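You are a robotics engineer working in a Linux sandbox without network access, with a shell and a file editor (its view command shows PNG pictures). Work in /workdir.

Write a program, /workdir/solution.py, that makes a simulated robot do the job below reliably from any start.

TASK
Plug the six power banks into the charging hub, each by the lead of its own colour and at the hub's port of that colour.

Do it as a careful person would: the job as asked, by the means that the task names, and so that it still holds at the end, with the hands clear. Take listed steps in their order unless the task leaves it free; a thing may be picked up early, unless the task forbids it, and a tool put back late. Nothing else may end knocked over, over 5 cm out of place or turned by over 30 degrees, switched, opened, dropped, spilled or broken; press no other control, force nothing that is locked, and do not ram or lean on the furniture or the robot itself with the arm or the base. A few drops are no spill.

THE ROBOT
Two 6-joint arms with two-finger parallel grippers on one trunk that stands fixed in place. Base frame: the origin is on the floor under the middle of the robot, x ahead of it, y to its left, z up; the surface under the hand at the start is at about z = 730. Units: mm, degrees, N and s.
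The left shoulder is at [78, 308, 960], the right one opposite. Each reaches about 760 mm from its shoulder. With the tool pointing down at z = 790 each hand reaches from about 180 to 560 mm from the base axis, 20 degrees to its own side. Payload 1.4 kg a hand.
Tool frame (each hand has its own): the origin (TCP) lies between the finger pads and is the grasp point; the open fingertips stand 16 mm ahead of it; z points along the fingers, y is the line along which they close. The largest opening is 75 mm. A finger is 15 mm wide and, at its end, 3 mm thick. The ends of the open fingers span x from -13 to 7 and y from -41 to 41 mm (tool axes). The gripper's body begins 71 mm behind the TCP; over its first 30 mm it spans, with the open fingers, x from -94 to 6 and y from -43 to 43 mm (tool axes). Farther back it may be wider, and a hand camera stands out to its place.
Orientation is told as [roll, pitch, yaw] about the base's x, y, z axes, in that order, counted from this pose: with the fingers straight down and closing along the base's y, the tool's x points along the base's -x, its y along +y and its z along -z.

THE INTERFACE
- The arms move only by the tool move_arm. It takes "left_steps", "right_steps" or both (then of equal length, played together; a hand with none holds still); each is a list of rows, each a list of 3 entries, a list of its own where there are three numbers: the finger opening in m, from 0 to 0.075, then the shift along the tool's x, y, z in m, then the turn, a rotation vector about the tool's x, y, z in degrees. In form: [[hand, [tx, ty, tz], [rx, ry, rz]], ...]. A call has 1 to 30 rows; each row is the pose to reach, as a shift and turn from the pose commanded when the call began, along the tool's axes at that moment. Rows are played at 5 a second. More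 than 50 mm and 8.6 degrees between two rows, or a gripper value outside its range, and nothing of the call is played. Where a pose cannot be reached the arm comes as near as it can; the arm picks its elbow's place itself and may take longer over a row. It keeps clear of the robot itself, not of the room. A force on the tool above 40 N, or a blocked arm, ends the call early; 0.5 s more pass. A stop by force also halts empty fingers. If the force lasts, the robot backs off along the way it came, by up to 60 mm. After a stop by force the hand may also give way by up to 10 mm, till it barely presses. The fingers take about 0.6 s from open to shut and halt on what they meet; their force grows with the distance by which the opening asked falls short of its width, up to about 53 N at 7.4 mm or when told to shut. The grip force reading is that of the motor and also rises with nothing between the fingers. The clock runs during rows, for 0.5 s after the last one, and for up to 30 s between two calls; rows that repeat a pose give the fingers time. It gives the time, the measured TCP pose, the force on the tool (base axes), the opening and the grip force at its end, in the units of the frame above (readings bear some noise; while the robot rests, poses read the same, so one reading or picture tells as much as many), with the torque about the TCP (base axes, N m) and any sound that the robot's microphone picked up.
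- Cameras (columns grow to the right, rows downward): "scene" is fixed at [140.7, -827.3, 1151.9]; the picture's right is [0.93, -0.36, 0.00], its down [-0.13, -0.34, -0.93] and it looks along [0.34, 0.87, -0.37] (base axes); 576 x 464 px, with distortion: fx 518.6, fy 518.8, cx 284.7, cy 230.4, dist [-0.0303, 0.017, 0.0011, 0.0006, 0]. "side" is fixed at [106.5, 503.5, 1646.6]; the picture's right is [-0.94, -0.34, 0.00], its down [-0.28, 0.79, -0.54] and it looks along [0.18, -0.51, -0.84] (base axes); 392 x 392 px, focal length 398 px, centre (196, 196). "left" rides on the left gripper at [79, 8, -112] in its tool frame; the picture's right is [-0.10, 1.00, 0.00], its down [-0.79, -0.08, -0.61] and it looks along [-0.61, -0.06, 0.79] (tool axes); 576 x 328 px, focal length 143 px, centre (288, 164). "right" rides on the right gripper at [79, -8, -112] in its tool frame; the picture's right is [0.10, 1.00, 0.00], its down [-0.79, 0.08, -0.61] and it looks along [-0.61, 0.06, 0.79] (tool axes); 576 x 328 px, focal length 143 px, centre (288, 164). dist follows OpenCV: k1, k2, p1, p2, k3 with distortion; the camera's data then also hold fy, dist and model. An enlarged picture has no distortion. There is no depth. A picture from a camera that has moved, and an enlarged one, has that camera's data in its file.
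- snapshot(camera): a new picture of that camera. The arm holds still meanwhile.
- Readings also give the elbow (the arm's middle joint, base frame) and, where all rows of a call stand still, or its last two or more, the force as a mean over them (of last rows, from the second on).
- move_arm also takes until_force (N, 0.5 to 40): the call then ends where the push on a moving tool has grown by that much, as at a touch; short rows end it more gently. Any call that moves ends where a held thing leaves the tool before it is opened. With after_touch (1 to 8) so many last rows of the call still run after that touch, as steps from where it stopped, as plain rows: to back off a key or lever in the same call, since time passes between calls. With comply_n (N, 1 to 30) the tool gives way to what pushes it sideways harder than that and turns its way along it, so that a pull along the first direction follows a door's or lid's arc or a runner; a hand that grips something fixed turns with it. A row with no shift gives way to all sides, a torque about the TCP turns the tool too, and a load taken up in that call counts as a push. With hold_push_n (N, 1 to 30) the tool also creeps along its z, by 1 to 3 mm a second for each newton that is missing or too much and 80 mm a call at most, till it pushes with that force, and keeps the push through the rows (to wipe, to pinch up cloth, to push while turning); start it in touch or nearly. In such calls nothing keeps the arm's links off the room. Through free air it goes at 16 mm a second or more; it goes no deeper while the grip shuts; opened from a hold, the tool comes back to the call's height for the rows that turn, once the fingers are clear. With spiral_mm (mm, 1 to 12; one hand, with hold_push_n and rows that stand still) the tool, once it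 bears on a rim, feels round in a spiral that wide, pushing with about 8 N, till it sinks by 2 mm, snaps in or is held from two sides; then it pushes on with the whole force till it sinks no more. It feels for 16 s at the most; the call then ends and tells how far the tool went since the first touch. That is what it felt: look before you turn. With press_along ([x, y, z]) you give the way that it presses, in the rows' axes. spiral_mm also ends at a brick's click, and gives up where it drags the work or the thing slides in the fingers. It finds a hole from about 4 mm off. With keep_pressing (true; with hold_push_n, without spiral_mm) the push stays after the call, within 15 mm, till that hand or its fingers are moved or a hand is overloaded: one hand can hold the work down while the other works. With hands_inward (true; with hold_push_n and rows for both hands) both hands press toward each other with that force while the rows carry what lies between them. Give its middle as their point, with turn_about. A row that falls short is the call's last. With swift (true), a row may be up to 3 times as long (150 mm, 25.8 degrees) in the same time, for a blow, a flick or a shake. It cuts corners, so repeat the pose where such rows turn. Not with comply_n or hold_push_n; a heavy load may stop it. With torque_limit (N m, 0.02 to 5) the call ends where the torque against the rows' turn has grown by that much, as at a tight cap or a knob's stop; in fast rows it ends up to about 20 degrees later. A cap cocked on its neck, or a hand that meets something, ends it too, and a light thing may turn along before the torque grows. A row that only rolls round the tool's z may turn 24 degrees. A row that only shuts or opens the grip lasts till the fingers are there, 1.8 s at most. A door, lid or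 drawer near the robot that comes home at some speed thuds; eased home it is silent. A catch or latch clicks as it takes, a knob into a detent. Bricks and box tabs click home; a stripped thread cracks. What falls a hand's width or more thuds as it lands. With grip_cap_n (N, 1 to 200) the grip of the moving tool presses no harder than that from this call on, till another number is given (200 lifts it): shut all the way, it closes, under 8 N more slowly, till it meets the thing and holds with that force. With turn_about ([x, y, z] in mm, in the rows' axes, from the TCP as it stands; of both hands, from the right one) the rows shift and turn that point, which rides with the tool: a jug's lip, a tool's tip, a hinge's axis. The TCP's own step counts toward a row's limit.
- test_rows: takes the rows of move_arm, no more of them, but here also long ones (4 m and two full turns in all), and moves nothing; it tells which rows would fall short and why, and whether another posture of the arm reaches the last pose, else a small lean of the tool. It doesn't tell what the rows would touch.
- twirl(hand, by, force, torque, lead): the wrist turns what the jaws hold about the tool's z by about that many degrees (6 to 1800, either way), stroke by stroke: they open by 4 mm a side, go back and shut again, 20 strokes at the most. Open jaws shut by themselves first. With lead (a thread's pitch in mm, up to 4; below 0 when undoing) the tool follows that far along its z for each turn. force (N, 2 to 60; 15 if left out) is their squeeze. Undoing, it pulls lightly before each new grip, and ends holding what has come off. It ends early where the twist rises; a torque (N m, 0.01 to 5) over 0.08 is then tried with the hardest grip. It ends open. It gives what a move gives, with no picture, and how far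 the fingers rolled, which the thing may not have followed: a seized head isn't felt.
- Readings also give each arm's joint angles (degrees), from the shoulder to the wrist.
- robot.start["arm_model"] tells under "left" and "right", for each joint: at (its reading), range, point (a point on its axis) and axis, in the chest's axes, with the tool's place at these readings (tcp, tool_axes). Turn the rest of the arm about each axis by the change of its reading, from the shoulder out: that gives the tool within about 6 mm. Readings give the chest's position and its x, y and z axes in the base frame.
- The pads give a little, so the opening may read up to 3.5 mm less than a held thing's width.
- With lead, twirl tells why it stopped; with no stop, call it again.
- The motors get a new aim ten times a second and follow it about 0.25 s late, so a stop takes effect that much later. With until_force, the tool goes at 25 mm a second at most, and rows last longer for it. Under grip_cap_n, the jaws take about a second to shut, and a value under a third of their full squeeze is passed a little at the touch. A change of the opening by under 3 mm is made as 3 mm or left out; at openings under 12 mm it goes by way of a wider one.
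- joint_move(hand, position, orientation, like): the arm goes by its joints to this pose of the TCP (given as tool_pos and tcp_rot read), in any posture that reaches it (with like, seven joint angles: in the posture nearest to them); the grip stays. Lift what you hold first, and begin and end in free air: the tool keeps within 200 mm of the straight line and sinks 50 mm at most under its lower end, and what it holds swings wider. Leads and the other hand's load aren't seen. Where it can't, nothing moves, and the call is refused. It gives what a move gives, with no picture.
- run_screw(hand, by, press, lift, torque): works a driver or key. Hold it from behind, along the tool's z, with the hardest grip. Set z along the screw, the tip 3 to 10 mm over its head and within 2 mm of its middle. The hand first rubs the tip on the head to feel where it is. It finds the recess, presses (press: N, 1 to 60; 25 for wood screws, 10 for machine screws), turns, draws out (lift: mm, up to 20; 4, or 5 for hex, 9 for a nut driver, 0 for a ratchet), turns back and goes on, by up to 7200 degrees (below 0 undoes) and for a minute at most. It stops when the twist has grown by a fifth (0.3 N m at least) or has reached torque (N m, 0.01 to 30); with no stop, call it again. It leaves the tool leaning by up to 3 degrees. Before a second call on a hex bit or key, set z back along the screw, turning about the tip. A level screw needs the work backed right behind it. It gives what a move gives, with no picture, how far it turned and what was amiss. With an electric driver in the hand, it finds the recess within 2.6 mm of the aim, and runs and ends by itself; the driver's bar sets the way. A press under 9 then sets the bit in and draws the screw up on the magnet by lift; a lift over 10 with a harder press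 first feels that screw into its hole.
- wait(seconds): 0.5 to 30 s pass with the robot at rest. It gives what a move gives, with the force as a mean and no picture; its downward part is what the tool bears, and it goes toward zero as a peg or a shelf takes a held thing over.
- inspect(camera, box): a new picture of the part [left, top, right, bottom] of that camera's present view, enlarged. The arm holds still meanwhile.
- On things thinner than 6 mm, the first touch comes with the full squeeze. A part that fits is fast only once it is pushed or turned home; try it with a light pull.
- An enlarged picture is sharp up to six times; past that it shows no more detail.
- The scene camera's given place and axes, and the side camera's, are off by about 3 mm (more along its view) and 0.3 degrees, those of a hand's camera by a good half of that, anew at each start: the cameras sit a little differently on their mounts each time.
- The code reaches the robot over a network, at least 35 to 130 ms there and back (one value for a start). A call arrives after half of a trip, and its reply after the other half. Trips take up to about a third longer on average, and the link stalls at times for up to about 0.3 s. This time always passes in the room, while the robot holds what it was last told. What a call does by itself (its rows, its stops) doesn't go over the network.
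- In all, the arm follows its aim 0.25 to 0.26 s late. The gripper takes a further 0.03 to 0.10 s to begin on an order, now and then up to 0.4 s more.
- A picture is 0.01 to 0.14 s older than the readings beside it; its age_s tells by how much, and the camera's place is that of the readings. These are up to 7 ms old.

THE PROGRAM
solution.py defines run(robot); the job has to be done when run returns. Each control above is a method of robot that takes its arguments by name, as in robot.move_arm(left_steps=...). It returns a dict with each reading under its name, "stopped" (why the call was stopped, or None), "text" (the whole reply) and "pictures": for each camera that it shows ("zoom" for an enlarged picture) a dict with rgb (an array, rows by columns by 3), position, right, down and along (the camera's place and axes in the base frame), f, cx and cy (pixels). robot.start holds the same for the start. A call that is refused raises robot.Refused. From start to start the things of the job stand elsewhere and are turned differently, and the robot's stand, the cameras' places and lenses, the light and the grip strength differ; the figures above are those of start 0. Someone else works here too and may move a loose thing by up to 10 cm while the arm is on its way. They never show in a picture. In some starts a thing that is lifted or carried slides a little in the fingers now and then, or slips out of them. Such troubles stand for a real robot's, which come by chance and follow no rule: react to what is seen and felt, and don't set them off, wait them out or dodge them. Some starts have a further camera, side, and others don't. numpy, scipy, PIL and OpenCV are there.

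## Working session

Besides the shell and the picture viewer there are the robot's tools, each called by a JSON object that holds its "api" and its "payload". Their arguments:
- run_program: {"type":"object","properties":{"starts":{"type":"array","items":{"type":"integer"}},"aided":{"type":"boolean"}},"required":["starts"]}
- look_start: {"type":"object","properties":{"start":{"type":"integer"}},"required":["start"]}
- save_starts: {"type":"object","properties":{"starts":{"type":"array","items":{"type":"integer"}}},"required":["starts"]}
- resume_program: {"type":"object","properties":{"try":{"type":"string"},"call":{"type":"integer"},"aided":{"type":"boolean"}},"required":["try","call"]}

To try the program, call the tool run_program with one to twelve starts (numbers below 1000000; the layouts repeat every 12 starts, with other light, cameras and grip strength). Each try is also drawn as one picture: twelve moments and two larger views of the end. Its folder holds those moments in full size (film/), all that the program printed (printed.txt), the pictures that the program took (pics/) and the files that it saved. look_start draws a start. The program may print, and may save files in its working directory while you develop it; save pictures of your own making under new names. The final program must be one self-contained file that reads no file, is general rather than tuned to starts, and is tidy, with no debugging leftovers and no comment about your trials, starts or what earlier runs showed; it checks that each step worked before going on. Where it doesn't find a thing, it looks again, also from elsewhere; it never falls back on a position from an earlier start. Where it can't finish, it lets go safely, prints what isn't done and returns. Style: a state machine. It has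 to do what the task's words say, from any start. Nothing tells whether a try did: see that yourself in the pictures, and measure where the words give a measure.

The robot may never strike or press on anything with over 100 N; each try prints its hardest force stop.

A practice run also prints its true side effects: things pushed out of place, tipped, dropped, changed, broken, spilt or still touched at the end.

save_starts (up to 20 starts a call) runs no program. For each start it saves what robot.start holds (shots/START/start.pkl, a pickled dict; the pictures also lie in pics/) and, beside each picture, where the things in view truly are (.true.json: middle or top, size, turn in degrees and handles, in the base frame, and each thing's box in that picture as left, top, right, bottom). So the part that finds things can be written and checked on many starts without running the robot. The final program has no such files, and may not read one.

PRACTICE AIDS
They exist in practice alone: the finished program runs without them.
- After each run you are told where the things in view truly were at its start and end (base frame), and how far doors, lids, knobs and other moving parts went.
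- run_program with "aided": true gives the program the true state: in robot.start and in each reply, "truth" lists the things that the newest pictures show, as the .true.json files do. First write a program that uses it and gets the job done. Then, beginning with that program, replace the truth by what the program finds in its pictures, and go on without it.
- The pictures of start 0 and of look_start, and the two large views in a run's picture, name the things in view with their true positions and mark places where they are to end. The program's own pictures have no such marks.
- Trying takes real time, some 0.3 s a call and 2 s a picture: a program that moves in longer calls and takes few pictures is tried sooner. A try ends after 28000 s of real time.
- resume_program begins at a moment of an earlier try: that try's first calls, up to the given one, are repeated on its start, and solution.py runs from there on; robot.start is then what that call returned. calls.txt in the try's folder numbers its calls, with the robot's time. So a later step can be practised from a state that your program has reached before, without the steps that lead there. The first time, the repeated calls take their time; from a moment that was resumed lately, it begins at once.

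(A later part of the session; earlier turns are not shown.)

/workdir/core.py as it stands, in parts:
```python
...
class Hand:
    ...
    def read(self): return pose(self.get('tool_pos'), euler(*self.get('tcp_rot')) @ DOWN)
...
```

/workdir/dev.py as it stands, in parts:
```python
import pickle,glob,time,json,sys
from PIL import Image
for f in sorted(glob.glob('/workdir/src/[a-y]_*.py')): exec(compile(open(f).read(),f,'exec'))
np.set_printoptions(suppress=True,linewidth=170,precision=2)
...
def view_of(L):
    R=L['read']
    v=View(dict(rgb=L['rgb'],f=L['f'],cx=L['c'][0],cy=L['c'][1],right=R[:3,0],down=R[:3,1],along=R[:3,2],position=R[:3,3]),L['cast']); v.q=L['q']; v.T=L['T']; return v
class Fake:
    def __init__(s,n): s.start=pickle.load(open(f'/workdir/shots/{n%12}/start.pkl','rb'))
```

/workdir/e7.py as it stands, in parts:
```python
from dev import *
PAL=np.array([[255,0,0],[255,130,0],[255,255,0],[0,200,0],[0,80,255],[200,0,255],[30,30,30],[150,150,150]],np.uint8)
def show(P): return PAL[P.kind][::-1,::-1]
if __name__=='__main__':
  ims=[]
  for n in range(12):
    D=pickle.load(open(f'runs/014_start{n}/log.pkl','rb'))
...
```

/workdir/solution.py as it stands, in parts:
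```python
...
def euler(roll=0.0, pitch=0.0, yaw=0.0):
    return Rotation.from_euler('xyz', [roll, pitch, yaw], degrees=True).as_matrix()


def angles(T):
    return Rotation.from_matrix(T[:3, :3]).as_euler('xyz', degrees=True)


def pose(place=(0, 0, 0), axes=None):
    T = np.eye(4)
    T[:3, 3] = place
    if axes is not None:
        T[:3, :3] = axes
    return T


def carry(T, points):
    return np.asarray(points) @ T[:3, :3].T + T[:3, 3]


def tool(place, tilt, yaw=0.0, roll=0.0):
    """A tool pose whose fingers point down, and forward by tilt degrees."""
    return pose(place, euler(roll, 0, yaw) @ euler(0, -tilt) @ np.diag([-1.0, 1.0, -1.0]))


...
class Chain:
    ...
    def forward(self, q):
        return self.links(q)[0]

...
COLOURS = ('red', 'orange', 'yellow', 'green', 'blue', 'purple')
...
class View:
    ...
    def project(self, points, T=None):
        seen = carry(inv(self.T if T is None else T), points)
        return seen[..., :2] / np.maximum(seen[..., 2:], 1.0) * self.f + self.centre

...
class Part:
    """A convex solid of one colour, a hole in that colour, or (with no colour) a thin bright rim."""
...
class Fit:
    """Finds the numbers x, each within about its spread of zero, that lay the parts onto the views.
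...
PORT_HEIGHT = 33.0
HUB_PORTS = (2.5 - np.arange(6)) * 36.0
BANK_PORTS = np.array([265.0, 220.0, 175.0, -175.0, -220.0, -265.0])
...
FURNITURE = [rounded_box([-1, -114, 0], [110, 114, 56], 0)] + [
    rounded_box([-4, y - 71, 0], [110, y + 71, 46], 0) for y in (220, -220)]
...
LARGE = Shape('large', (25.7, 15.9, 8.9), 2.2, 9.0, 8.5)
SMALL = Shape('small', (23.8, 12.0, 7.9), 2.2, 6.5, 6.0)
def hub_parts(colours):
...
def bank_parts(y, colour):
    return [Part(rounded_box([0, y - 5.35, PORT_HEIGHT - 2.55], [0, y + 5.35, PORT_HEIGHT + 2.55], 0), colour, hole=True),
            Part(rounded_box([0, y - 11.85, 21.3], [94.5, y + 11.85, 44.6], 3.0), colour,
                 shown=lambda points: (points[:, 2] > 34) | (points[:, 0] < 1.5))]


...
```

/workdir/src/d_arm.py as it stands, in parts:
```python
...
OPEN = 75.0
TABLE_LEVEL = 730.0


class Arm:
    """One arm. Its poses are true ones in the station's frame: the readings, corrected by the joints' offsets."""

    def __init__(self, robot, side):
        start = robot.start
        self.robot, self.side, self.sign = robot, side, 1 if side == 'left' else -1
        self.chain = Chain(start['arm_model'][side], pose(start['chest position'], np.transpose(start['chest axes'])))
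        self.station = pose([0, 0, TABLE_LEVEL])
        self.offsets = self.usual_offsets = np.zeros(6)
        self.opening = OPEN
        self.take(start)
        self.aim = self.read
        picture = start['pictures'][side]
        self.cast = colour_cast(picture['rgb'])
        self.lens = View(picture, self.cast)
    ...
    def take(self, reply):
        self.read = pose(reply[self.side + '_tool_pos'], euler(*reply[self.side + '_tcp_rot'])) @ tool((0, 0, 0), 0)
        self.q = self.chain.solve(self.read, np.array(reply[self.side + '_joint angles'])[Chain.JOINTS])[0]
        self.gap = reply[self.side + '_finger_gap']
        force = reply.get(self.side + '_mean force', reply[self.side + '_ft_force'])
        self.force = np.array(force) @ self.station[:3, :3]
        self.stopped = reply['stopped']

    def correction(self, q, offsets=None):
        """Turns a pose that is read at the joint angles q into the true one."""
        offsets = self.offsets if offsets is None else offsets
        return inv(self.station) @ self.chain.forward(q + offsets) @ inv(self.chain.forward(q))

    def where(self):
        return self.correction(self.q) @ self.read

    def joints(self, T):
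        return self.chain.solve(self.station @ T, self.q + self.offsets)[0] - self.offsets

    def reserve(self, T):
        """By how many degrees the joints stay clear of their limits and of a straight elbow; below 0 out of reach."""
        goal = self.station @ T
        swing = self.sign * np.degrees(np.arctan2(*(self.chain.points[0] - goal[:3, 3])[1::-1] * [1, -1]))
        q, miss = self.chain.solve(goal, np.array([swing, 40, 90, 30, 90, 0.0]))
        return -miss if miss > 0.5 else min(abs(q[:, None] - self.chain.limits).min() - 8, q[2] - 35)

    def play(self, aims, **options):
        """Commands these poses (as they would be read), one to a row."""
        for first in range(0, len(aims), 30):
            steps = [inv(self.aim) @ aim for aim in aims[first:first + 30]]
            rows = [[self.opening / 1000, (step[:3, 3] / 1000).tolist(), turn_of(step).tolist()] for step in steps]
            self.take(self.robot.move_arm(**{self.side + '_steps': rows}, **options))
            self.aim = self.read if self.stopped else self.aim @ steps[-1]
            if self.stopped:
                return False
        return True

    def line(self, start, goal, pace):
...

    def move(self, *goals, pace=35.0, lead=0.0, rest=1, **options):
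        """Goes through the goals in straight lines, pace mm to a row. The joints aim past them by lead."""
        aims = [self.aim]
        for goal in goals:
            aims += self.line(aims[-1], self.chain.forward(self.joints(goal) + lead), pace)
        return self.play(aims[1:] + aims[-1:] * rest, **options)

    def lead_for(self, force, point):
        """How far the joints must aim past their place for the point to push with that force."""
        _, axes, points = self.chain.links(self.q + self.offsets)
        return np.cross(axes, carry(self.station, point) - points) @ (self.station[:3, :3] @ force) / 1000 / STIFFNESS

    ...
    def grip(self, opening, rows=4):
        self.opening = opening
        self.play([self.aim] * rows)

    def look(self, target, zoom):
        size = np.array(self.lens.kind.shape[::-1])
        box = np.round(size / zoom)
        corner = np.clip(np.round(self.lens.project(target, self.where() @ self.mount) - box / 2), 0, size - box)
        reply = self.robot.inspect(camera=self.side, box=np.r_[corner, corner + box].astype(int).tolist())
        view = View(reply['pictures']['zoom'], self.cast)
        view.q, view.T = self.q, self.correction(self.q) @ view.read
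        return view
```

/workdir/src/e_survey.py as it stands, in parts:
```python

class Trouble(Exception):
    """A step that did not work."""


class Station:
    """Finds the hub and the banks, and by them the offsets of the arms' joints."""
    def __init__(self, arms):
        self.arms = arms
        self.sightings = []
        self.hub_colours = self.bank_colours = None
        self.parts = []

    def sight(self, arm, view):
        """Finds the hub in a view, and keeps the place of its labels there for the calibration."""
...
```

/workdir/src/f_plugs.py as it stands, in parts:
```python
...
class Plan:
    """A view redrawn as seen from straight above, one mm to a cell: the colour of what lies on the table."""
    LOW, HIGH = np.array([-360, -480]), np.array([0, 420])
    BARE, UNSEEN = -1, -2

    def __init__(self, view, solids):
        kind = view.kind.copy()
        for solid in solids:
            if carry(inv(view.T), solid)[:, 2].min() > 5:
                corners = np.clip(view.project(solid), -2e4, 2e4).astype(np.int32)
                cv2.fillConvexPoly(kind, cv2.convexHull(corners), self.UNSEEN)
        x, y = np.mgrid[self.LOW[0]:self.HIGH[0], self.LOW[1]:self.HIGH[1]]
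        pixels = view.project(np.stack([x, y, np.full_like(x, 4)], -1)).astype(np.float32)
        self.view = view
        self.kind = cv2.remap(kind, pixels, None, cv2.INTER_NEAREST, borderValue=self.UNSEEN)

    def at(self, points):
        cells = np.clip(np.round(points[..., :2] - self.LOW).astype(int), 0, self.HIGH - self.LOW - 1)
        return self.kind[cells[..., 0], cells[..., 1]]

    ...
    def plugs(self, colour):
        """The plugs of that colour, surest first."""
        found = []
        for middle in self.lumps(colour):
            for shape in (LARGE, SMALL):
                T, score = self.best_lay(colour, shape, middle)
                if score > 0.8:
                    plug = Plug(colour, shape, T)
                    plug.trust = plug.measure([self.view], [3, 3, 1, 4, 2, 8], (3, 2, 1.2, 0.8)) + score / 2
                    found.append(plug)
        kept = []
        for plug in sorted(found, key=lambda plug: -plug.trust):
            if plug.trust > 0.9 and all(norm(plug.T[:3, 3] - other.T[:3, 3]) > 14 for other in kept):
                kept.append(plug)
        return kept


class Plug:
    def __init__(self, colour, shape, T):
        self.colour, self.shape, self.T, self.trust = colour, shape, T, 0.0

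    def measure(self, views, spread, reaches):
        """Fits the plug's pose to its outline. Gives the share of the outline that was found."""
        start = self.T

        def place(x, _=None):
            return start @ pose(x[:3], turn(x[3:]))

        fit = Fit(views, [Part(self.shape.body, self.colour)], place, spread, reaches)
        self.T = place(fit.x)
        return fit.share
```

View /workdir/v/m.png

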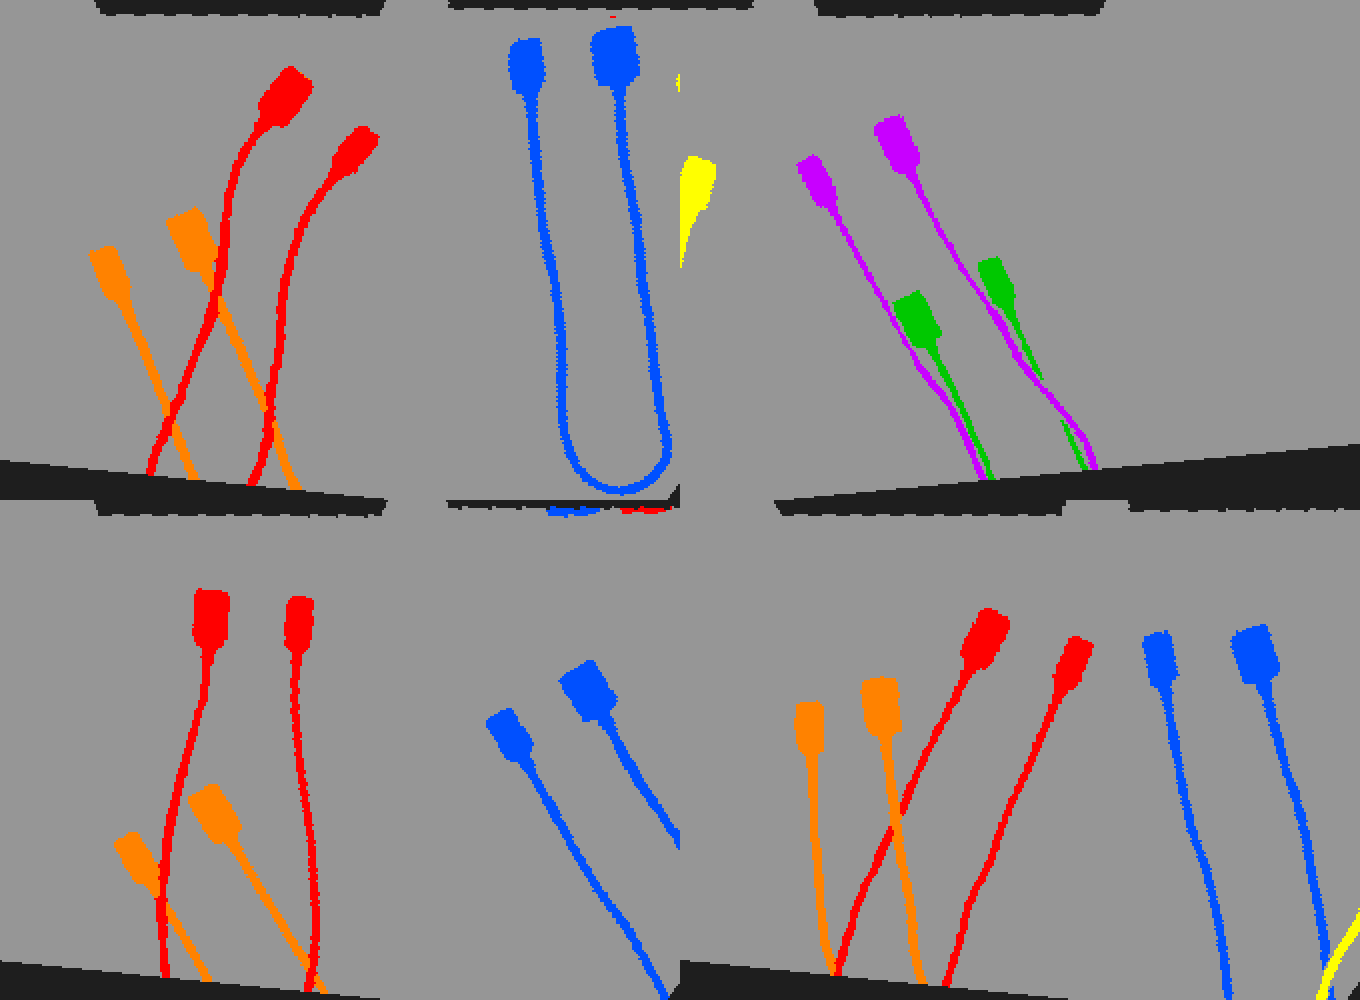

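```bash
cd /workdir && cp -r src src_old && python - <<'E'
import re
p='src/d_arm.py'; s=open(p).read()
s=s.replace('''TABLE_LEVEL = 730.0

''','''TABLE_LEVEL = 730.0
CORNER = np.array([7.0, 0, 16])  # the lowest place of the fingertips, with the tool tilted forward


def fingers(opening):
    """Points on each of the two fingers, in the tool's frame."""
    up = np.arange(0, 88, 4.0)
    thickness = np.interp(up, [0, 27, 60, 87], [2.5, 8.5, 21, 26])
    one = np.concatenate([np.stack([7 - deep * (14 + 0.9 * up), opening / 2 + out * thickness, 16 - up], 1)
                          for deep in (0, 0.5, 1) for out in (0, 1)])
    return [one, one * [1, -1, 1]]


class Trouble(Exception):
    """A step that did not work."""

''')
s=s.replace('''        force = reply.get(self.side + '_mean force', reply[self.side + '_ft_force'])
        self.force = np.array(force) @ self.station[:3, :3]
        self.stopped = reply['stopped']
''','''        self.stopped = reply['stopped']
        self.snapped = 'snap' in reply.get('heard', '')
''')
s=s.replace('''    def play(self, aims, **options):''','''    def within_reach(self, T):
        """That pose, drawn toward the middle of the arm's range till the arm reaches it."""
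        easy = carry(inv(self.station), [380, self.sign * 280, 900])
        for _ in range(40):
            if self.reserve(T) >= 0:
                break
            T = pose((easy - T[:3, 3]) * [1, 1, 0] * 0.06) @ T
        return T

    def room(self, T, opening, solids):
        """How near the hand would come to the boxes around these solids."""
        camera = self.mount[:3, 3] + np.mgrid[-1:2, -1:2, -1:2].reshape(3, -1).T * 18
        points = carry(T, np.concatenate(fingers(opening) + [camera]))
        return min(norm(points - np.clip(points, solid.min(0), solid.max(0)), axis=1).min() for solid in solids)

    def play(self, aims):''')
s=s.replace("rows}, **options))","rows}))").replace('''            if self.stopped:
                return False
        return True
''','''            if self.stopped:
                raise Trouble(f'the {self.side} arm was stopped: {self.stopped}')
''')
s=s.replace("rest=1, **options):","rest=1):").replace("return self.play(aims[1:] + aims[-1:] * rest, **options)","self.play(aims[1:] + aims[-1:] * rest)")
s=s.replace('''        view.q, view.T = self.q, self.correction(self.q) @ view.read
''','''        view.q, view.T = self.q, self.correction(self.q) @ view.read
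        view.fingers = [carry(inv(self.mount), finger) for finger in fingers(self.gap)]
''')
open(p,'w').write(s)

p='src/e_survey.py'; s=open(p).read()
s=s.replace('''class Trouble(Exception):
    """A step that did not work."""


''','')
s=s.replace("self.hub_colours = self.bank_colours = None","self.hub_colours = None\n        self.bank_ports = {}")
s+='''
    def sight_banks(self, view):
        """Finds the banks in a view. Each one that shows gives the place of the port of its colour."""
        for slot in BANK_PORTS:
            face = np.array([[0, slot + y, z] for y in (-8, -4, 0, 4, 8) for z in (26, 39, 42)])
            kinds = cv2.remap(view.kind, view.project(face)[None].astype(np.float32), None, cv2.INTER_NEAREST, borderValue=-1)
            votes = np.bincount(kinds[kinds >= 0], minlength=len(COLOURS))
            colour = int(votes.argmax())
            if votes.max() >= 9 and colour not in self.bank_ports:
                fit = Fit([view], bank_parts(slot, colour), lambda x, _: pose(x), [2, 2, 1], (4, 2, 1, 0.7))
                dbg('bank', slot, COLOURS[colour], fit.x, fit.matched, fit.share)  #D
                if fit.matched >= 30:
                    self.bank_ports[colour] = slot
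                    self.parts += bank_parts(slot, colour)
'''
open(p,'w').write(s)

p='src/f_plugs.py'; s=open(p).read()
s=s.replace("np.array([-360, -480]), np.array([0, 420])","np.array([-360, -420]), np.array([0, 400])")
s=s.replace('''        for solid in solids:
            if carry(inv(view.T), solid)[:, 2].min() > 5:
                corners = np.clip(view.project(solid), -2e4, 2e4).astype(np.int32)
''','''        for solid in solids + [carry(view.T, finger) for finger in view.fingers]:
            if carry(inv(view.T), solid)[:, 2].min() > 5:
                corners = np.clip(view.project(solid), -2e4, 2e4).astype(np.int32)
''')
s=s.replace('''        self.colour, self.shape, self.T, self.trust = colour, shape, T, 0.0
''','''        self.colour, self.shape, self.T, self.trust, self.plan = colour, shape, T, 0.0, None
''')
s=s.replace('''                    found.append(plug)
''','''                    plug.plan = self
                    found.append(plug)
''')
open(p,'w').write(s)
E
cat > src/g_grasp.py <<'E'


# ---------------------------------------------------------------- ways to take hold

TILT = 30.0


def flat(T):
    """That pose, laid level on the table."""
    return pose([*T[:2, 3], 0], euler(yaw=angles(T)[2]))


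def cells(T, along, across):
    """The mm cells of a rectangle in a level frame: their own two coordinates, and their places."""
    u, v = np.mgrid[along[0]:along[1] + 0.5, across[0]:across[1] + 0.5].reshape(2, -1)
    return u, v, carry(T, np.stack([u, v, 0 * u], 1))


class Grasp:
    """A way to take a plug. Its spot is where the fingertips come down, in the level frame of the plug.

    Only a firm grasp, on the back of the body, is good for plugging in. The others serve to shift the plug.
    """

    def __init__(self, plug, spot, width, play, cost):
        self.plug, self.spot, self.width, self.opening = plug, spot, width, width + play
        self.firm = cost < 1
        self.cost = cost + (self.clutter() if plug.plan else 0)

    def tool_pose(self, height):
        return flat(self.plug.T) @ self.spot @ tool([0, 0, height], TILT) @ pose(-CORNER)

    def clutter(self):
        """How much of other cables the fingers would come down on, or pinch."""
        half = self.opening / 2
        u, v, places = cells(flat(self.plug.T) @ self.spot, (-6, 13), (-half - 4, half + 4))
        kinds = self.plug.plan.at(places)
        over = abs(v) < self.width / 2 + 3
        beside = np.interp(abs(v), [half, half + 4.5], [1, 0.1]) * (u >= -4) * (u <= 9)
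        return (np.where(over, kinds != self.plug.colour, beside) * (kinds >= 0)).sum() / 10

    def snag(self):
        """How far the plug must be drawn back to come out from under other cables."""
        shape = self.plug.shape
        u, _, places = cells(flat(self.plug.T), (self.spot[0, 3] + 4, shape.tip[0] + 3), (-shape.half[1], shape.half[1]))
        kinds = self.plug.plan.at(places)
        crossing = u[(kinds >= 0) & (kinds != self.plug.colour)]
        return shape.tip[0] + 10 - crossing.min() if len(crossing) > 8 else 0.0


def grasps(plug):
    """The ways to take a plug that lies on the table, best first."""
    length, width = plug.shape.half[0], 2 * plug.shape.half[1]
    spots = [(pose([5 - length, 0, 0]), width, 0), (pose([length - 9, 0, 0]), width, 4),
             (pose([length - 6, 0, 0], euler(yaw=180)), width, 4), (pose([9 - length, 0, 0], euler(yaw=180)), width, 4)]
    for run, spot in plug.plan.cable(plug):
        spots += [(inv(flat(plug.T)) @ spot @ pose(axes=euler(yaw=yaw)), 4.0, 5 + run / 25) for yaw in (0, 180)]
    return sorted((Grasp(plug, spot, width, play, cost + extra) for spot, width, cost in spots
                   for play, extra in ((14, 0), (9, 0.4))), key=lambda grasp: grasp.cost)
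E
python - <<'E'
p='/workdir/src/f_plugs.py'; s=open(p).read()
s=s.replace('''        return kept

''','''        return kept

    def cable(self, plug):
        """Follows the plug's cable. Gives how far behind the body, and at which pose, it lies in the open."""
        T = flat(plug.T) @ pose([-plug.shape.half[0] - 8, 0, 0])
        bends = np.arange(-30, 31, 5)
        feelers = np.array([[-u, v, 0] for u in range(2, 14, 2) for v in (-1, 0, 1)])
        for run in range(14, 110, 6):
            ways = [T @ pose(axes=euler(yaw=bend)) for bend in bends]
            kinds = np.array([self.at(carry(way, feelers)) for way in ways])
            scores = np.where(kinds == plug.colour, 1, 0.4 * (kinds != self.BARE)).mean(1) - abs(bends) / 300
            if scores.max() < 0.45:
                return
            T = ways[scores.argmax()] @ pose([-6, 0, 0])
            if self.at(T[:3, 3]) == plug.colour:
                yield run, T

''')
open(p,'w').write(s)
E
cat > /workdir/src/h_job.py <<'E'


# ---------------------------------------------------------------- the job

CARRY_HEIGHT = 60.0
MOST_SETBACKS = 8
MOST_SHIFTS = 7


class End:
    """One end of a lead, with the port that it belongs in. plug is where it was last seen loose."""

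    def __init__(self, colour, shape, port):
        self.colour, self.shape, self.port = colour, shape, np.array([0, port, PORT_HEIGHT])
        self.name = f'{COLOURS[colour]} {shape.name} plug'
        self.plug = self.partner = None
        self.seated = False
        self.setbacks = self.shifts = 0

    def at_port(self, depth):
        """The plug's pose in line with its port, with its tip that far in."""
        return pose(self.port + [depth, 0, 0] - self.shape.tip)

    def port_grasp(self, depth):
        plug = Plug(self.colour, self.shape, self.at_port(depth))
        return Grasp(plug, pose([5 - self.shape.half[0], 0, 0]), 2 * self.shape.half[1], 11, 0)

    def travel(self):
        return norm(self.plug.T[:2, 3] - self.port[:2])


class Job:
    """The state machine. Each state is a method that does one step, checks it and returns the next state."""

    def __init__(self, robot):
        self.arms = [Arm(robot, side) for side in ('left', 'right')]
        self.station = Station(self.arms)
        self.ends, self.plans = [], []
        self.arm = self.end = self.grasp = self.held = self.drop = self.lead = None
        self.setbacks = self.tries = 0

    def run(self, state=None):
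        state = state or self.survey
        while state:
            checkpoint(self, state)  #D
            try:
                state = state()
            except (Trouble, self.arms[0].robot.Refused) as trouble:
                print(f'{self.end.name if self.end else state.__name__}: {trouble}')
                dbg('TROUBLE', trouble)  #D
                self.setbacks += 1
                if self.end:
                    self.end.setbacks += 1
                state = self.recover if self.setbacks < 60 else None
        for end in self.ends:
            if not end.seated:
                print(f'Not done: the {end.name} is not in its port.')

    # ---- helpers

    def park(self, arm):
        arm.opening = OPEN
        arm.move(inv(arm.station) @ tool([330, arm.sign * 400, 930], 10))

    def use(self, arm):
        """Makes this the working arm, with the other one out of its way."""
        for other in self.arms:
            if other is not arm and self.arm is not arm:
                self.park(other)
        self.arm = arm
        return arm

    def nearer_arm(self, y):
        """The arm on whose side that place lies. Near the middle, the working arm will do."""
        side = carry(self.arms[0].station, [0, y, 0])[1]
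        return self.arm if self.arm and self.arm.sign * side > -60 else self.arms[int(side < 0)]

    def solids(self):
        return FURNITURE + [carry(end.at_port(end.shape.seated), end.shape.bounds) for end in self.ends if end.seated]

    def look_down(self, place, arm=None):
        """Goes to a standpoint over the table, and gives the plan of what shows from there."""
        arm = self.use(arm or self.nearer_arm(place[1]))
        arm.offsets, arm.opening = arm.usual_offsets, OPEN
        arm.move(arm.within_reach(tool(place, -3)))
        view = arm.look(arm.where()[:3, 3] * [1, 1, 0] - [10, 0, 0], 2)
        arm.register(view, self.station.parts)
        self.plans = [Plan(view, self.solids())] + self.plans[:8]
        return self.plans[0]

    def can_serve(self, arm, end):
        return arm.reserve(end.port_grasp(end.shape.seated).tool_pose(PORT_HEIGHT - 4)) >= 0

    def can_take(self, arm, grasp):
        return (arm.room(grasp.tool_pose(0), grasp.opening, self.solids()) > 3
                and min(arm.reserve(grasp.tool_pose(height)) for height in (0, CARRY_HEIGHT)) >= 0)

    def check_grip(self):
        if self.arm.gap < 1.5:
            raise Trouble('it is no longer in the fingers')

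    def measure_held(self, spread, reaches):
        """Finds how the plug sits in the fingers."""
        arm = self.arm
        self.check_grip()
        plug = Plug(self.end.colour, self.end.shape, arm.where() @ self.held)
        view = arm.look(plug.T[:3, 3], 6)
        share = plug.measure([view], spread, reaches)
        change = inv(arm.where() @ self.held) @ plug.T  #D
        dbg('  held %.2f' % share, change[:3, 3], angles(change), 'gap', arm.gap, mark(view, plug))  #D
        if share < 0.3:
            raise Trouble('it does not show in the fingers as it should')
        self.held = inv(arm.where()) @ plug.T

    def tip_offset(self):
        """Looks at the port, and gives where the held plug's tip is from its mouth."""
        arm = self.arm
        self.check_grip()
        view = arm.look(self.end.port - [0, 0, 5], 3)
        if not arm.register(view, self.station.parts, (2, 1, 0.6)):
            raise Trouble('its port does not show')
        offset = carry(arm.where() @ self.held, self.end.shape.tip) - self.end.port
        dbg('  tip', offset, angles(arm.where() @ self.held), arm.snapped, mark(view, Plug(self.end.colour, self.end.shape, arm.where() @ self.held)))  #D
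        return offset

    def joints_at(self, depth):
        """The joint angles that put the held plug in line with its port, with its tip that far in."""
        return self.arm.joints(self.end.at_port(depth) @ inv(self.held))

    # ---- states

    def survey(self):
        """Finds the hub, calibrates both arms by it, and finds the banks."""
        station = self.station
        for y, x in ((-20, 400), (-140, 400), (80, 400), (-80, 330), (40, 330), (-260, 380)):
            if station.hub_colours is None:
                arm = self.use(self.arms[1])
                arm.move(arm.within_reach(inv(arm.station) @ tool([x, y, 900], 30)))
                station.sight(arm, arm.look(carry(inv(arm.station), [x + 140, y, 750]), 1.6))
        if station.hub_colours is None:
            raise Trouble('the hub does not show')
        higher = 15 * self.setbacks
        for arm in self.arms[::-1]:
            self.use(arm)
            seen = 0
            for x, y, z, tilt, yaw in ((-70, 60, 120, 35, 0), (-90, 20, 90, 40, 15), (-90, 200, 130, 25, -20)):
                arm.move(arm.within_reach(tool([x, arm.sign * y, z + higher], tilt, arm.sign * yaw)))
                seen += station.sight(arm, arm.look([0, 0, 25], 2))
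            if seen < 2:
                raise Trouble(f'the hub does not show from the {arm.side}')
            for y in (200, 240):
                arm.move(arm.within_reach(tool([-90, arm.sign * y, 130 + higher], 30)))
                view = arm.look([0, arm.sign * 160, 30], 2)
                arm.register(view, hub_parts(station.hub_colours))
                station.sight_banks(view)
                if sum(arm.sign * port > 0 for port in station.bank_ports.values()) == 3:
                    break
        if len(station.bank_ports) < len(COLOURS):
            raise Trouble('not all banks show')
        for port, colour in zip(HUB_PORTS, station.hub_colours):
            pair = End(colour, LARGE, port), End(colour, SMALL, station.bank_ports[colour])
            pair[0].partner, pair[1].partner = pair[::-1]
            self.ends += pair
        return self.scan

    def scan(self):
        """Looks over the table for the loose plugs."""
        self.end = None
        loose = [end for end in self.ends if not end.seated and end.setbacks < MOST_SETBACKS]
        if not loose:
            return self.review
        for end in loose:
            end.plug = None
        side = self.arm.sign
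        for x, height, places in ((-120, 170, (70, 220, -70, -220)), (-210, 150, (-250, -100, 50, 200)),
                                  (-70, 130, (290, 140, 0, -140, -290))):
            for y in places:
                if x == -120 or not all(end.plug for end in loose):
                    plan = self.look_down([x, side * y, height])
                    for colour in {end.colour for end in loose}:
                        for plug in plan.plugs(colour):
                            for end in loose:
                                if (end.colour, end.shape) == (colour, plug.shape) and (not end.plug or plug.trust > end.plug.trust):
                                    end.plug = plug
        for end in loose:
            end.setbacks += end.plug is None
        return self.choose

    def choose(self):
        """Picks the lead to go on with: one that lies free, and that will lie on few other plugs."""
        found = [end for end in self.ends if not end.seated and end.plug and end.setbacks < MOST_SETBACKS]
        if not found:
            return self.review
        trouble = {end: min(grasps(end.plug)[0].cost, 8) + 3 * end.setbacks for end in found}

        def cost(end):
            a, b = end.port[1], end.partner.port[1]
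            bow = np.array([[-110 - 70 * np.sin(t), a + (b - a) * (1 - np.cos(t)) / 2] for t in np.linspace(0, np.pi, 20)]
                           + [[x, y] for x in range(-110, -20, 15) for y in (a, b)])
            buried = sum(norm(bow - other.plug.T[:2, 3], axis=1).min() < 22 for other in found if other.colour != end.colour)
            return (trouble[end] + 0.5 * trouble.get(end.partner, 0) + buried + end.travel() / 100
                    - 10 * end.partner.seated)

        dbg('choose', ' '.join('%s%s(%d,%d,%d):%.1f/%.1f' % (COLOURS[e.colour][0], e.shape.name[0].upper(), *e.plug.T[:2, 3], angles(e.plug.T)[2], trouble[e], cost(e)) for e in found))  #D
        self.end = min(found, key=cost)
        return self.study

    def study(self):
        """Looks closely at the plug, and settles which arm takes it, how, and where to."""
        end = self.end
        servers = sorted((arm for arm in self.arms if self.can_serve(arm, end)), key=lambda arm: arm is not self.arm)
        x, y = end.plug.T[:2, 3]
        wide = self.look_down([min(x + 50, -45), y, 130])
        near = [plug for plug in wide.plugs(end.colour) if plug.shape is end.shape]
        guess = near[0] if near else end.plug
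        view = self.arm.look(guess.T[:3, 3] - 25 * guess.T[:3, 0], 3.5)
        near = [plug for plug in Plan(view, self.solids()).plugs(end.colour) if plug.shape is end.shape]
        if not near:
            dbg('  lost', mark(view, guess))  #D
            return self.scan if end.partner.seated is None else self.lost
        end.plug = near[0]
        dbg('  study', end.plug.T[:3, 3], angles(end.plug.T), end.plug.trust, mark(view, end.plug))  #D
        ways = grasps(end.plug)
        for grasp in ways[2 * end.setbacks % 6 * (end.setbacks > 1):]:
            for arm in servers + [arm for arm in self.arms if arm not in servers]:
                if self.can_take(arm, grasp):
                    self.grasp = grasp
                    self.use(arm)
                    self.drop = None if grasp.firm and arm in servers else self.free_place(servers)
                    dbg('  grasp', arm.side, grasp.spot[:2, 3], angles(grasp.spot)[2], grasp.opening, 'cost %.1f' % grasp.cost, 'first %.1f' % ways[0].cost, 'snag', grasp.snag(), 'drop', None if self.drop is None else (self.drop[:2, 3], angles(self.drop)[2]))  #D
                    return self.take
        raise Trouble('no hand can get at it')

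    def lost(self):
        raise Trouble('it is not where it was seen')

    def free_place(self, servers):
        """A level pose for the plug on a clear part of the table, where a serving arm can take it again."""
        end, grasp, plug = self.end, self.grasp, self.end.plug
        if end.shifts >= MOST_SHIFTS:
            raise Trouble('it does not come to lie well')
        kind = np.full_like(self.plans[0].kind, Plan.UNSEEN)
        for plan in self.plans[::-1]:
            kind = np.where(plan.kind == Plan.UNSEEN, kind, plan.kind)
        taken = np.where(kind == Plan.UNSEEN, 0.1, (kind >= 0) & (kind != end.colour)).astype(np.float32)
        clutter = cv2.blur(taken, (41, 45)) + cv2.blur(taken, (21, 35))
        x, y = np.mgrid[-200:-64:8, -280:281:8].reshape(2, -1)
        far = np.hypot(x - plug.T[0, 3], y - plug.T[1, 3])
        other = end.partner.port if end.partner.seated or not end.partner.plug else end.partner.plug.T[:3, 3]
        apart = np.hypot(x - other[0], y - other[1])
        cost = (20 * clutter[x - Plan.LOW[0], y - Plan.LOW[1]] + abs(y - end.port[1]) / 300 + abs(x + 110) / 150
                + np.maximum(apart - 280, 0) / 20 + 3 * (apart < 40) + 3 * (far < 40))
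        if grasp.width < 5:
            cost += far / 40
        yaw = angles(plug.T)[2]
        for share in (0, 0.3, 0.6):
            for i in np.argsort(cost)[:400:2]:
                place = pose([x[i], y[i], 0], euler(yaw=share * yaw))
                there = Plug(end.colour, end.shape, place)
                if (self.can_take(self.arm, Grasp(there, grasp.spot, grasp.width, 14, 1))
                        and (share or any(self.can_take(arm, Grasp(there, end.port_grasp(0).spot, 16, 14, 0)) for arm in servers))):
                    return place
        raise Trouble('there is no place to lay it')

    def take(self):
        """Lowers the open fingers onto the grasp's spot, and shuts them."""
        arm, grasp, plug = self.arm, self.grasp, self.grasp.plug
        arm.offsets, arm.opening = arm.usual_offsets, grasp.opening
        arm.move(grasp.tool_pose(90), grasp.tool_pose(50))
        arm.register(arm.look(carry(arm.where(), [0, 0, 30]), 2), self.station.parts)
        view = arm.look(plug.T[:3, 3], 5)
        before = plug.T  #D
        share = plug.measure([view], [3, 3, 1, 3, 2, 4], (5, 3, 1.5, 1, 0.6))
        dbg('  hover %.2f' % share, plug.T[:3, 3] - before[:3, 3], plug.T[2, 3].round(1), angles(plug.T), mark(view, plug))  #D
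        if share < 0.3:
            raise Trouble('it is not where it was seen')
        lead = np.zeros(6)
        for attempt in range(4):
            above = grasp.tool_pose(12)
            arm.move(*[grasp.tool_pose(30)] * (attempt > 0), above, lead=lead, pace=8)
            lead = lead + 0.8 * (arm.joints(above) - arm.q)
            dbg('  err', (inv(above) @ arm.where())[:3, 3])  #D
            if (abs(inv(above) @ arm.where())[:2, 3] < [3, 1.3]).all():
                break
        arm.move(grasp.tool_pose(-3), lead=lead, pace=4)
        dbg('  down', carry(inv(flat(plug.T) @ grasp.spot) @ arm.where(), CORNER))  #D
        arm.grip(0)
        dbg('  gap', arm.gap, carry(inv(flat(plug.T) @ grasp.spot) @ arm.where(), CORNER))  #D
        if not -2.8 < arm.gap - grasp.width < 0.6:
            raise Trouble(f'the fingers shut to {arm.gap:.0f} mm on it')
        self.held = inv(grasp.tool_pose(carry(arm.where(), CORNER)[2])) @ plug.T
        self.held[[0, 2], 3] = (inv(arm.where()) @ plug.T)[[0, 2], 3]
        return self.lift

    def lift(self):
        """Draws the plug out from under other cables, and raises it."""
        arm, grasp = self.arm, self.grasp
        back = pose(-grasp.snag() * flat(grasp.plug.T)[:3, 0])
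        if grasp.snag():
            arm.move(back @ grasp.tool_pose(5), pace=10, rest=0)
        arm.move(back @ grasp.tool_pose(CARRY_HEIGHT if grasp.width > 5 else 12), pace=15)
        self.check_grip()
        if self.drop is not None:
            return self.shift
        self.measure_held([2, 1.5, 2, 3, 4, 3], (4, 3, 2, 1, 0.6, 0.4))
        return self.offer

    def shift(self):
        """Lays the plug on its free place."""
        arm, grasp, end = self.arm, self.grasp, self.end
        grasp.plug.T = self.drop
        arm.move(grasp.tool_pose(CARRY_HEIGHT if grasp.width > 5 else 12), pace=20)
        self.check_grip()
        arm.move(grasp.tool_pose(0), pace=10)
        arm.grip(grasp.width + 14)
        arm.move(grasp.tool_pose(90))
        end.shifts += 1
        return self.study

    def offer(self):
        """Brings the plug in front of its port."""
        arm, end = self.arm, self.end
        arm.move(pose([0, 0, CARRY_HEIGHT - PORT_HEIGHT]) @ end.at_port(-45) @ inv(self.held), pace=20, rest=0)
        self.check_grip()
        arm.move(pose([0, 0, 5]) @ end.at_port(-25) @ inv(self.held), pace=10)
        if not arm.register(arm.look(end.port, 2.2), self.station.parts):
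            raise Trouble('its port does not show')
        self.measure_held([1, 1, 1, 2, 2, 2], (2.5, 1.5, 1, 0.6, 0.4))
        self.lead, self.tries = np.zeros(6), 0
        return self.align

    def align(self):
        """Touches the port with the tip again and again, each time aiming off by the last error."""
        arm, end = self.arm, self.end
        aside = np.array([(0, 0, 0), (0, 0, 0), (0, 0, 0.9), (0, 0, -0.9), (0, -0.9, 0), (0, 0.9, 0)][self.tries])
        for touch in range(9):
            depths = (-12, -12, -10, -8, -6, -4) + ((-2, 0, 2, 2) if touch or self.tries else (-4,))
            sway = np.eye(6)[0] * np.sign(self.joints_at(-12) - self.joints_at(0)) * 0.7
            press = arm.lead_for([1, 0, 0], end.port)
            arm.play([arm.chain.forward(self.joints_at(depth) + self.lead + press * (depth > 0) + sway * np.clip(-depth / 4 - 2, 0, 1))
                      for depth in depths])
            error = self.tip_offset() - aside
            if depths[-1] < 0:
                self.lead = self.joints_at(-4) - arm.q
                continue
            if abs(error[0]) < 2 and abs(error[1:]).max() < 0.5 + 0.07 * touch:
                return self.push
            self.lead = self.lead + 0.6 * (arm.joints(pose(-error * [0, 1, 1]) @ arm.where()) - arm.q)
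        raise Trouble('it does not come in line with its port')

    def push(self):
        """Pushes the plug home, harder each time as long as it is going in."""
        arm, end = self.arm, self.end
        for force in (18, 22, 26, 30):
            q, press = self.joints_at(2) + self.lead, arm.lead_for([force, 0, 0], end.port)
            arm.play([arm.chain.forward(q + press * share)
                      for share in (0.15, 0.3, 0.45, 0.6, 0.7, 0.8, 0.9, 1, 1, 1, 1, 0.75, 0.5, 0.25, 0.1, 0.1)])
            dbg('  F', force)  #D
            depth = self.tip_offset()[0]
            if depth > end.shape.seated - (3 if arm.snapped else 0.5):
                arm.move(end.at_port(depth) @ inv(self.held), lead=self.lead, rest=2)
                return self.release
            if depth < 2:
                break
        self.tries += 1
        if self.tries > 5:
            raise Trouble('it does not go into its port')
        arm.move(end.at_port(-10) @ inv(self.held), lead=self.lead, pace=4)
        self.measure_held([1, 0.5, 1, 1, 2, 1], (2.5, 1.5, 1, 0.6, 0.4))
        return self.align

    def release(self):
        """Lets go of the plug in its port, and looks whether it stays home."""
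        arm, end = self.arm, self.end
        arm.grip(2 * end.shape.half[1] + 10)
        arm.move(pose([0, 0, 25]) @ arm.where(), pose([-10, 0, 70]) @ arm.where(), pace=15)
        self.held = None
        end.seated = True
        self.depth_seen(end)  #D
        if end.partner.seated or not end.partner.plug:
            return self.scan
        self.end = end.partner
        return self.study

    def depth_seen(self, end):
        """How far the plug is in its port, as it shows from where the arm is; None if it isn't there."""
        self.arm.register(self.arm.look(end.port, 2.5), self.station.parts)
        view = self.arm.look(end.port - [15, 0, 0], 6)
        fits = [(depth, Fit([view], [Part(end.shape.body, end.colour, shown=lambda points: points[:, 0] < 3)],
                            lambda x, _: end.at_port(depth) @ pose(x), [2, 0.7, 0.2], (2, 1, 0.6)))
                for depth in (end.shape.seated, end.shape.seated - 4)]
        depth, fit = max(fits, key=lambda each: each[1].matched)
        dbg('  seen', end.name, [(d + f.x[0].round(1), f.x[1].round(1), f.matched, round(f.share, 2)) for d, f in fits], mark(view, Plug(end.colour, end.shape, end.at_port(depth) @ pose(fit.x))))  #D
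        return depth + fit.x[0] if fit.share > 0.3 else None

    def review(self):
        """Looks at every port once more."""
        self.end = None
        for y in (220, 55, -55, -220):
            arm = self.use(self.nearer_arm(y))
            arm.offsets, arm.opening = arm.usual_offsets, OPEN
            arm.move(arm.within_reach(tool([-40, y, 110], 15)))
            for end in self.ends:
                if abs(end.port[1] - y) < 55:
                    self.depth_seen(end)
        return self.finish

    def recover(self):
        """Lays down what the hand holds, and gets clear."""
        arm = self.arm
        if arm.opening == 0 and arm.gap > 1.5 and carry(arm.where(), CORNER)[2] > 8:
            x, y, _ = carry(arm.where(), CORNER)
            arm.move(pose([min(-80 - x, 0), 0, 0]) @ arm.where(), pace=10)
            arm.move(pose([0, 0, -carry(arm.where(), CORNER)[2]]) @ arm.where(), pace=10)
        arm.grip(min(arm.gap + 12, OPEN))
        arm.move(pose([0, 0, max(110 - arm.where()[2, 3], 0)]) @ arm.where(), pace=20)
        return self.scan if self.ends else self.survey

    def finish(self):
        for arm in self.arms:
            self.park(arm)


def run(robot):
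    Job(robot).run()
E
cat > /workdir/z_log.py <<'E'


import pickle, time, traceback, zlib
LOG=[]; CALLS=[0]; CHECK={}; NOW=[0,'']
np.set_printoptions(suppress=True,precision=1,linewidth=170,formatter={'float_kind':lambda v:'%.1f'%v})
_f=open('out.txt','w')
def dbg(*a): print(*a,file=_f,flush=True)
_look=Arm.look
def look(self,target,zoom):
    v=_look(self,target,zoom); v.n=len(LOG)
    LOG.append(dict(side=self.side,jpg=cv2.imencode('.png',v.rgb)[1],f=v.f,c=v.centre,read=v.read,q=v.q,T=v.T,cast=self.cast,tag=NOW[1],offsets=self.offsets.copy(),station=self.station.copy(),hand=self.read,gap=self.gap,fingers=v.fingers,t=NOW[0]))
    return v
Arm.look=look
_reg=Arm.register
def register(self,view,*a,**k):
    ok=_reg(self,view,*a,**k); LOG[view.n].update(T=view.T,reg=ok); return ok
Arm.register=register
def mark(v,plug):
    LOG[v.n].update(plug=plug.T,shape=plug.shape.name,colour=plug.colour,T=v.T); return '#%d'%v.n
class Spy:
    def __init__(s,r): s.r=r; s.start=r.start; s.Refused=r.Refused
    def __getattr__(s,n):
        def call(**k):
            CALLS[0]+=1; r=getattr(s.r,n)(**k); NOW[0]=r.get('t',NOW[0])
            if r.get('heard') or r.get('stopped'): dbg('   !',r.get('t'),r.get('stopped'),r.get('heard'))
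            if CALLS[0]>MAXCALLS: raise SystemExit
            return r
        return call
class _P(pickle.Pickler):
    def persistent_id(s,o):
        if isinstance(o,Spy): return 'robot'
        if o is LARGE: return 'L'
        if o is SMALL: return 'S'
        if isinstance(o,Part): return 'part'
        if isinstance(o,type) and o.__name__ in('Job','Arm','Chain','View','Station','End','Plug','Plan','Grasp'): return 'c'+o.__name__
        if isinstance(o,View) and getattr(o,'n',None) is not None: return 'view'
def checkpoint(job,state):
    import io
    NOW[1]=state.__name__
    dbg('>',state.__name__,job.end.name if job.end and state.__name__ in('study',) else '','@%d %.0fs'%(CALLS[0],NOW[0]))
    if state.__name__ in('scan','study','offer','review'):
        b=io.BytesIO(); lens=[(a.lens.hue,a.lens.purity,a.lens.light,a.lens.tinted,a.lens.rgb) for a in job.arms]
        for a in job.arms: a.lens.hue=a.lens.purity=a.lens.light=a.lens.tinted=a.lens.rgb=None
        _P(b).dump((job,state.__name__)); CHECK[CALLS[0]]=zlib.compress(b.getvalue(),1)
def run(robot):
    import io,base64
    t0=time.time(); spy=Spy(robot); state=None
    try:
        if RESUME:
            class U(pickle.Unpickler):
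                def persistent_load(s,i): return spy if i=='robot' else LARGE if i=='L' else SMALL if i=='S' else globals()[i[1:]] if i[0]=='c' else None
            job,name=U(io.BytesIO(zlib.decompress(base64.b64decode(RESUME[1])))).load(); state=getattr(job,name); CALLS[0]=RESUME[0]
            st=job.station; st.parts=hub_parts(st.hub_colours)+[p for c,y in st.bank_ports.items() for p in bank_parts(y,c)]
        else: job=Job(spy)
        (EXPERIMENT or Job.run)(job,state)
    except SystemExit: dbg('MAXCALLS')
    except Exception: dbg(traceback.format_exc()); print('CRASH',traceback.format_exc()[-400:])
    finally:
        dbg('real %.0fs cpu %.0fs calls %d sim %.0f'%(time.time()-t0,time.process_time(),CALLS[0],NOW[0]))
        pickle.dump(dict(log=LOG),open('log.pkl','wb')); pickle.dump(CHECK,open('check.pkl','wb'))
RESUME=None; MAXCALLS=4000; EXPERIMENT=None
E
cat > /workdir/mk.py <<'E'
# python mk.py [final] [max=N] [res=rundir:call] [X.py]
import sys,glob,pickle,base64
s=''.join(open(f).read() for f in sorted(glob.glob('/workdir/src/[a-y]_*.py')))
if 'final' in sys.argv:
    s=''.join(l for l in s.splitlines(True) if not l.rstrip().endswith('#D'))
else:
    s+=open('/workdir/z_log.py').read()
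    for a in sys.argv[1:]:
        if a.startswith('max='): s+='MAXCALLS=%s\n'%a[4:]
        elif a.startswith('res='):
            d,c=a[4:].split(':'); C=pickle.load(open(glob.glob('/workdir/runs/%s*/check.pkl'%d)[0],'rb'))
            s+='RESUME=(%s,"%s")\n'%(c,base64.b64encode(C[int(c)]).decode())
        else: s+=open(a).read()
compile(s,'solution.py','exec'); open('/workdir/solution.py','w').write(s)
E
cd /workdir && python - <<'E'
s=open('dev.py').read()
s=s.replace("import pickle,glob,time,json,sys\n","import pickle,glob,time,json,sys\ndbg=print\n")
s=s.replace("    R=L['read']\n","    R=L['read']\n    if 'rgb' not in L: L['rgb']=cv2.imdecode(L['jpg'],1)\n").replace("v.T=L['T']; return v","v.T=L['T']; v.fingers=L.get('fingers',[]); return v")
s+='''
PAL=np.array([[255,0,0],[255,130,0],[255,255,0],[0,200,0],[0,80,255],[200,0,255],[30,30,30],[150,150,150]],np.uint8)
def rundir(a): return sorted(glob.glob('/workdir/runs/%s*'%a))[0]
def logof(a): return pickle.load(open(rundir(a)+'/log.pkl','rb'))['log']
'''
open('dev.py','w').write(s)
E
python mk.py max=420 && python -m pyflakes solution.py 2>/dev/null | head
```

```text
(no output)
```

{"api": "run_program", "payload": {"starts": [0]}}

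```text
start 0: the program ran to its end; ended at 619 s after 421 calls; force stops 0; side effects: none; picture: runs/018_start0/film.png
truly, at the start (base frame, mm): orange lead middle [355.0, 100.0, 732.0]; orange large plug middle [474.0, 134.0, 734.0], turned -64.0 degrees; orange small plug middle [455.0, 173.0, 734.0], turned -64.0 degrees; red lead middle [349.0, 65.0, 732.0]; red large plug middle [472.0, 85.0, 734.0], turned -91.0 degrees; red small plug middle [471.0, 41.0, 734.0], turned -91.0 degrees; blue lead middle [361.0, 6.0, 732.0]; blue large plug middle [473.0, -48.0, 734.0], turned -105.0 degrees; blue small plug middle [484.0, -5.0, 734.0], turned -105.0 degrees; yellow lead middle [329.0, -140.0, 732.0]; yellow large plug middle [453.0, -140.0, 734.0], turned -100.0 degrees; yellow small plug middle [445.0, -183.0, 734.0], turned -100.0 degrees; purple lead middle [292.0, -216.0, 732.0]; purple large plug middle [400.0, -277.0, 734.0], turned -109.0 degrees; purple small plug middle [414.0, -236.0, 734.0], turned -109.0 degrees; green lead middle [317.0, -361.0, 732.0]
truly, at the end (base frame, mm): orange lead middle [359.0, 102.0, 733.0]; orange large plug middle [482.0, 139.0, 734.0], turned -65.0 degrees; orange small plug middle [454.0, 172.0, 734.0], turned -66.0 degrees; red lead middle [352.0, 67.0, 734.0]; red large plug middle [478.0, 87.0, 734.0], turned -92.0 degrees; red small plug middle [469.0, 41.0, 734.0], turned -85.0 degrees; blue lead middle [379.0, 7.0, 733.0]; blue large plug middle [499.0, -54.0, 734.0], turned -108.0 degrees; blue small plug middle [490.0, -5.0, 734.0], turned -115.0 degrees; yellow lead middle [429.0, -43.0, 742.0]; yellow large plug middle [517.0, -154.0, 764.0], turned -90.0 degrees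; yellow small plug middle [518.0, 75.0, 764.0], turned -89.0 degrees; purple lead middle [407.0, -264.0, 741.0]; purple large plug middle [454.0, -112.0, 737.0], turned -49.0 degrees; purple small plug middle [516.0, -364.0, 764.0], turned -91.0 degrees; green lead middle [319.0, -370.0, 732.0]
blue large plug: the fingers shut to 4 mm on it
purple large plug: row 12 steps farther than a row can; nothing moved
purple large plug: it does not show in the fingers as it should
purple large plug: it does not come to lie well
purple large plug: it does not come in line with its port
purple large plug: it does not come to lie well
red small plug: the fingers shut to 0 mm on it
```

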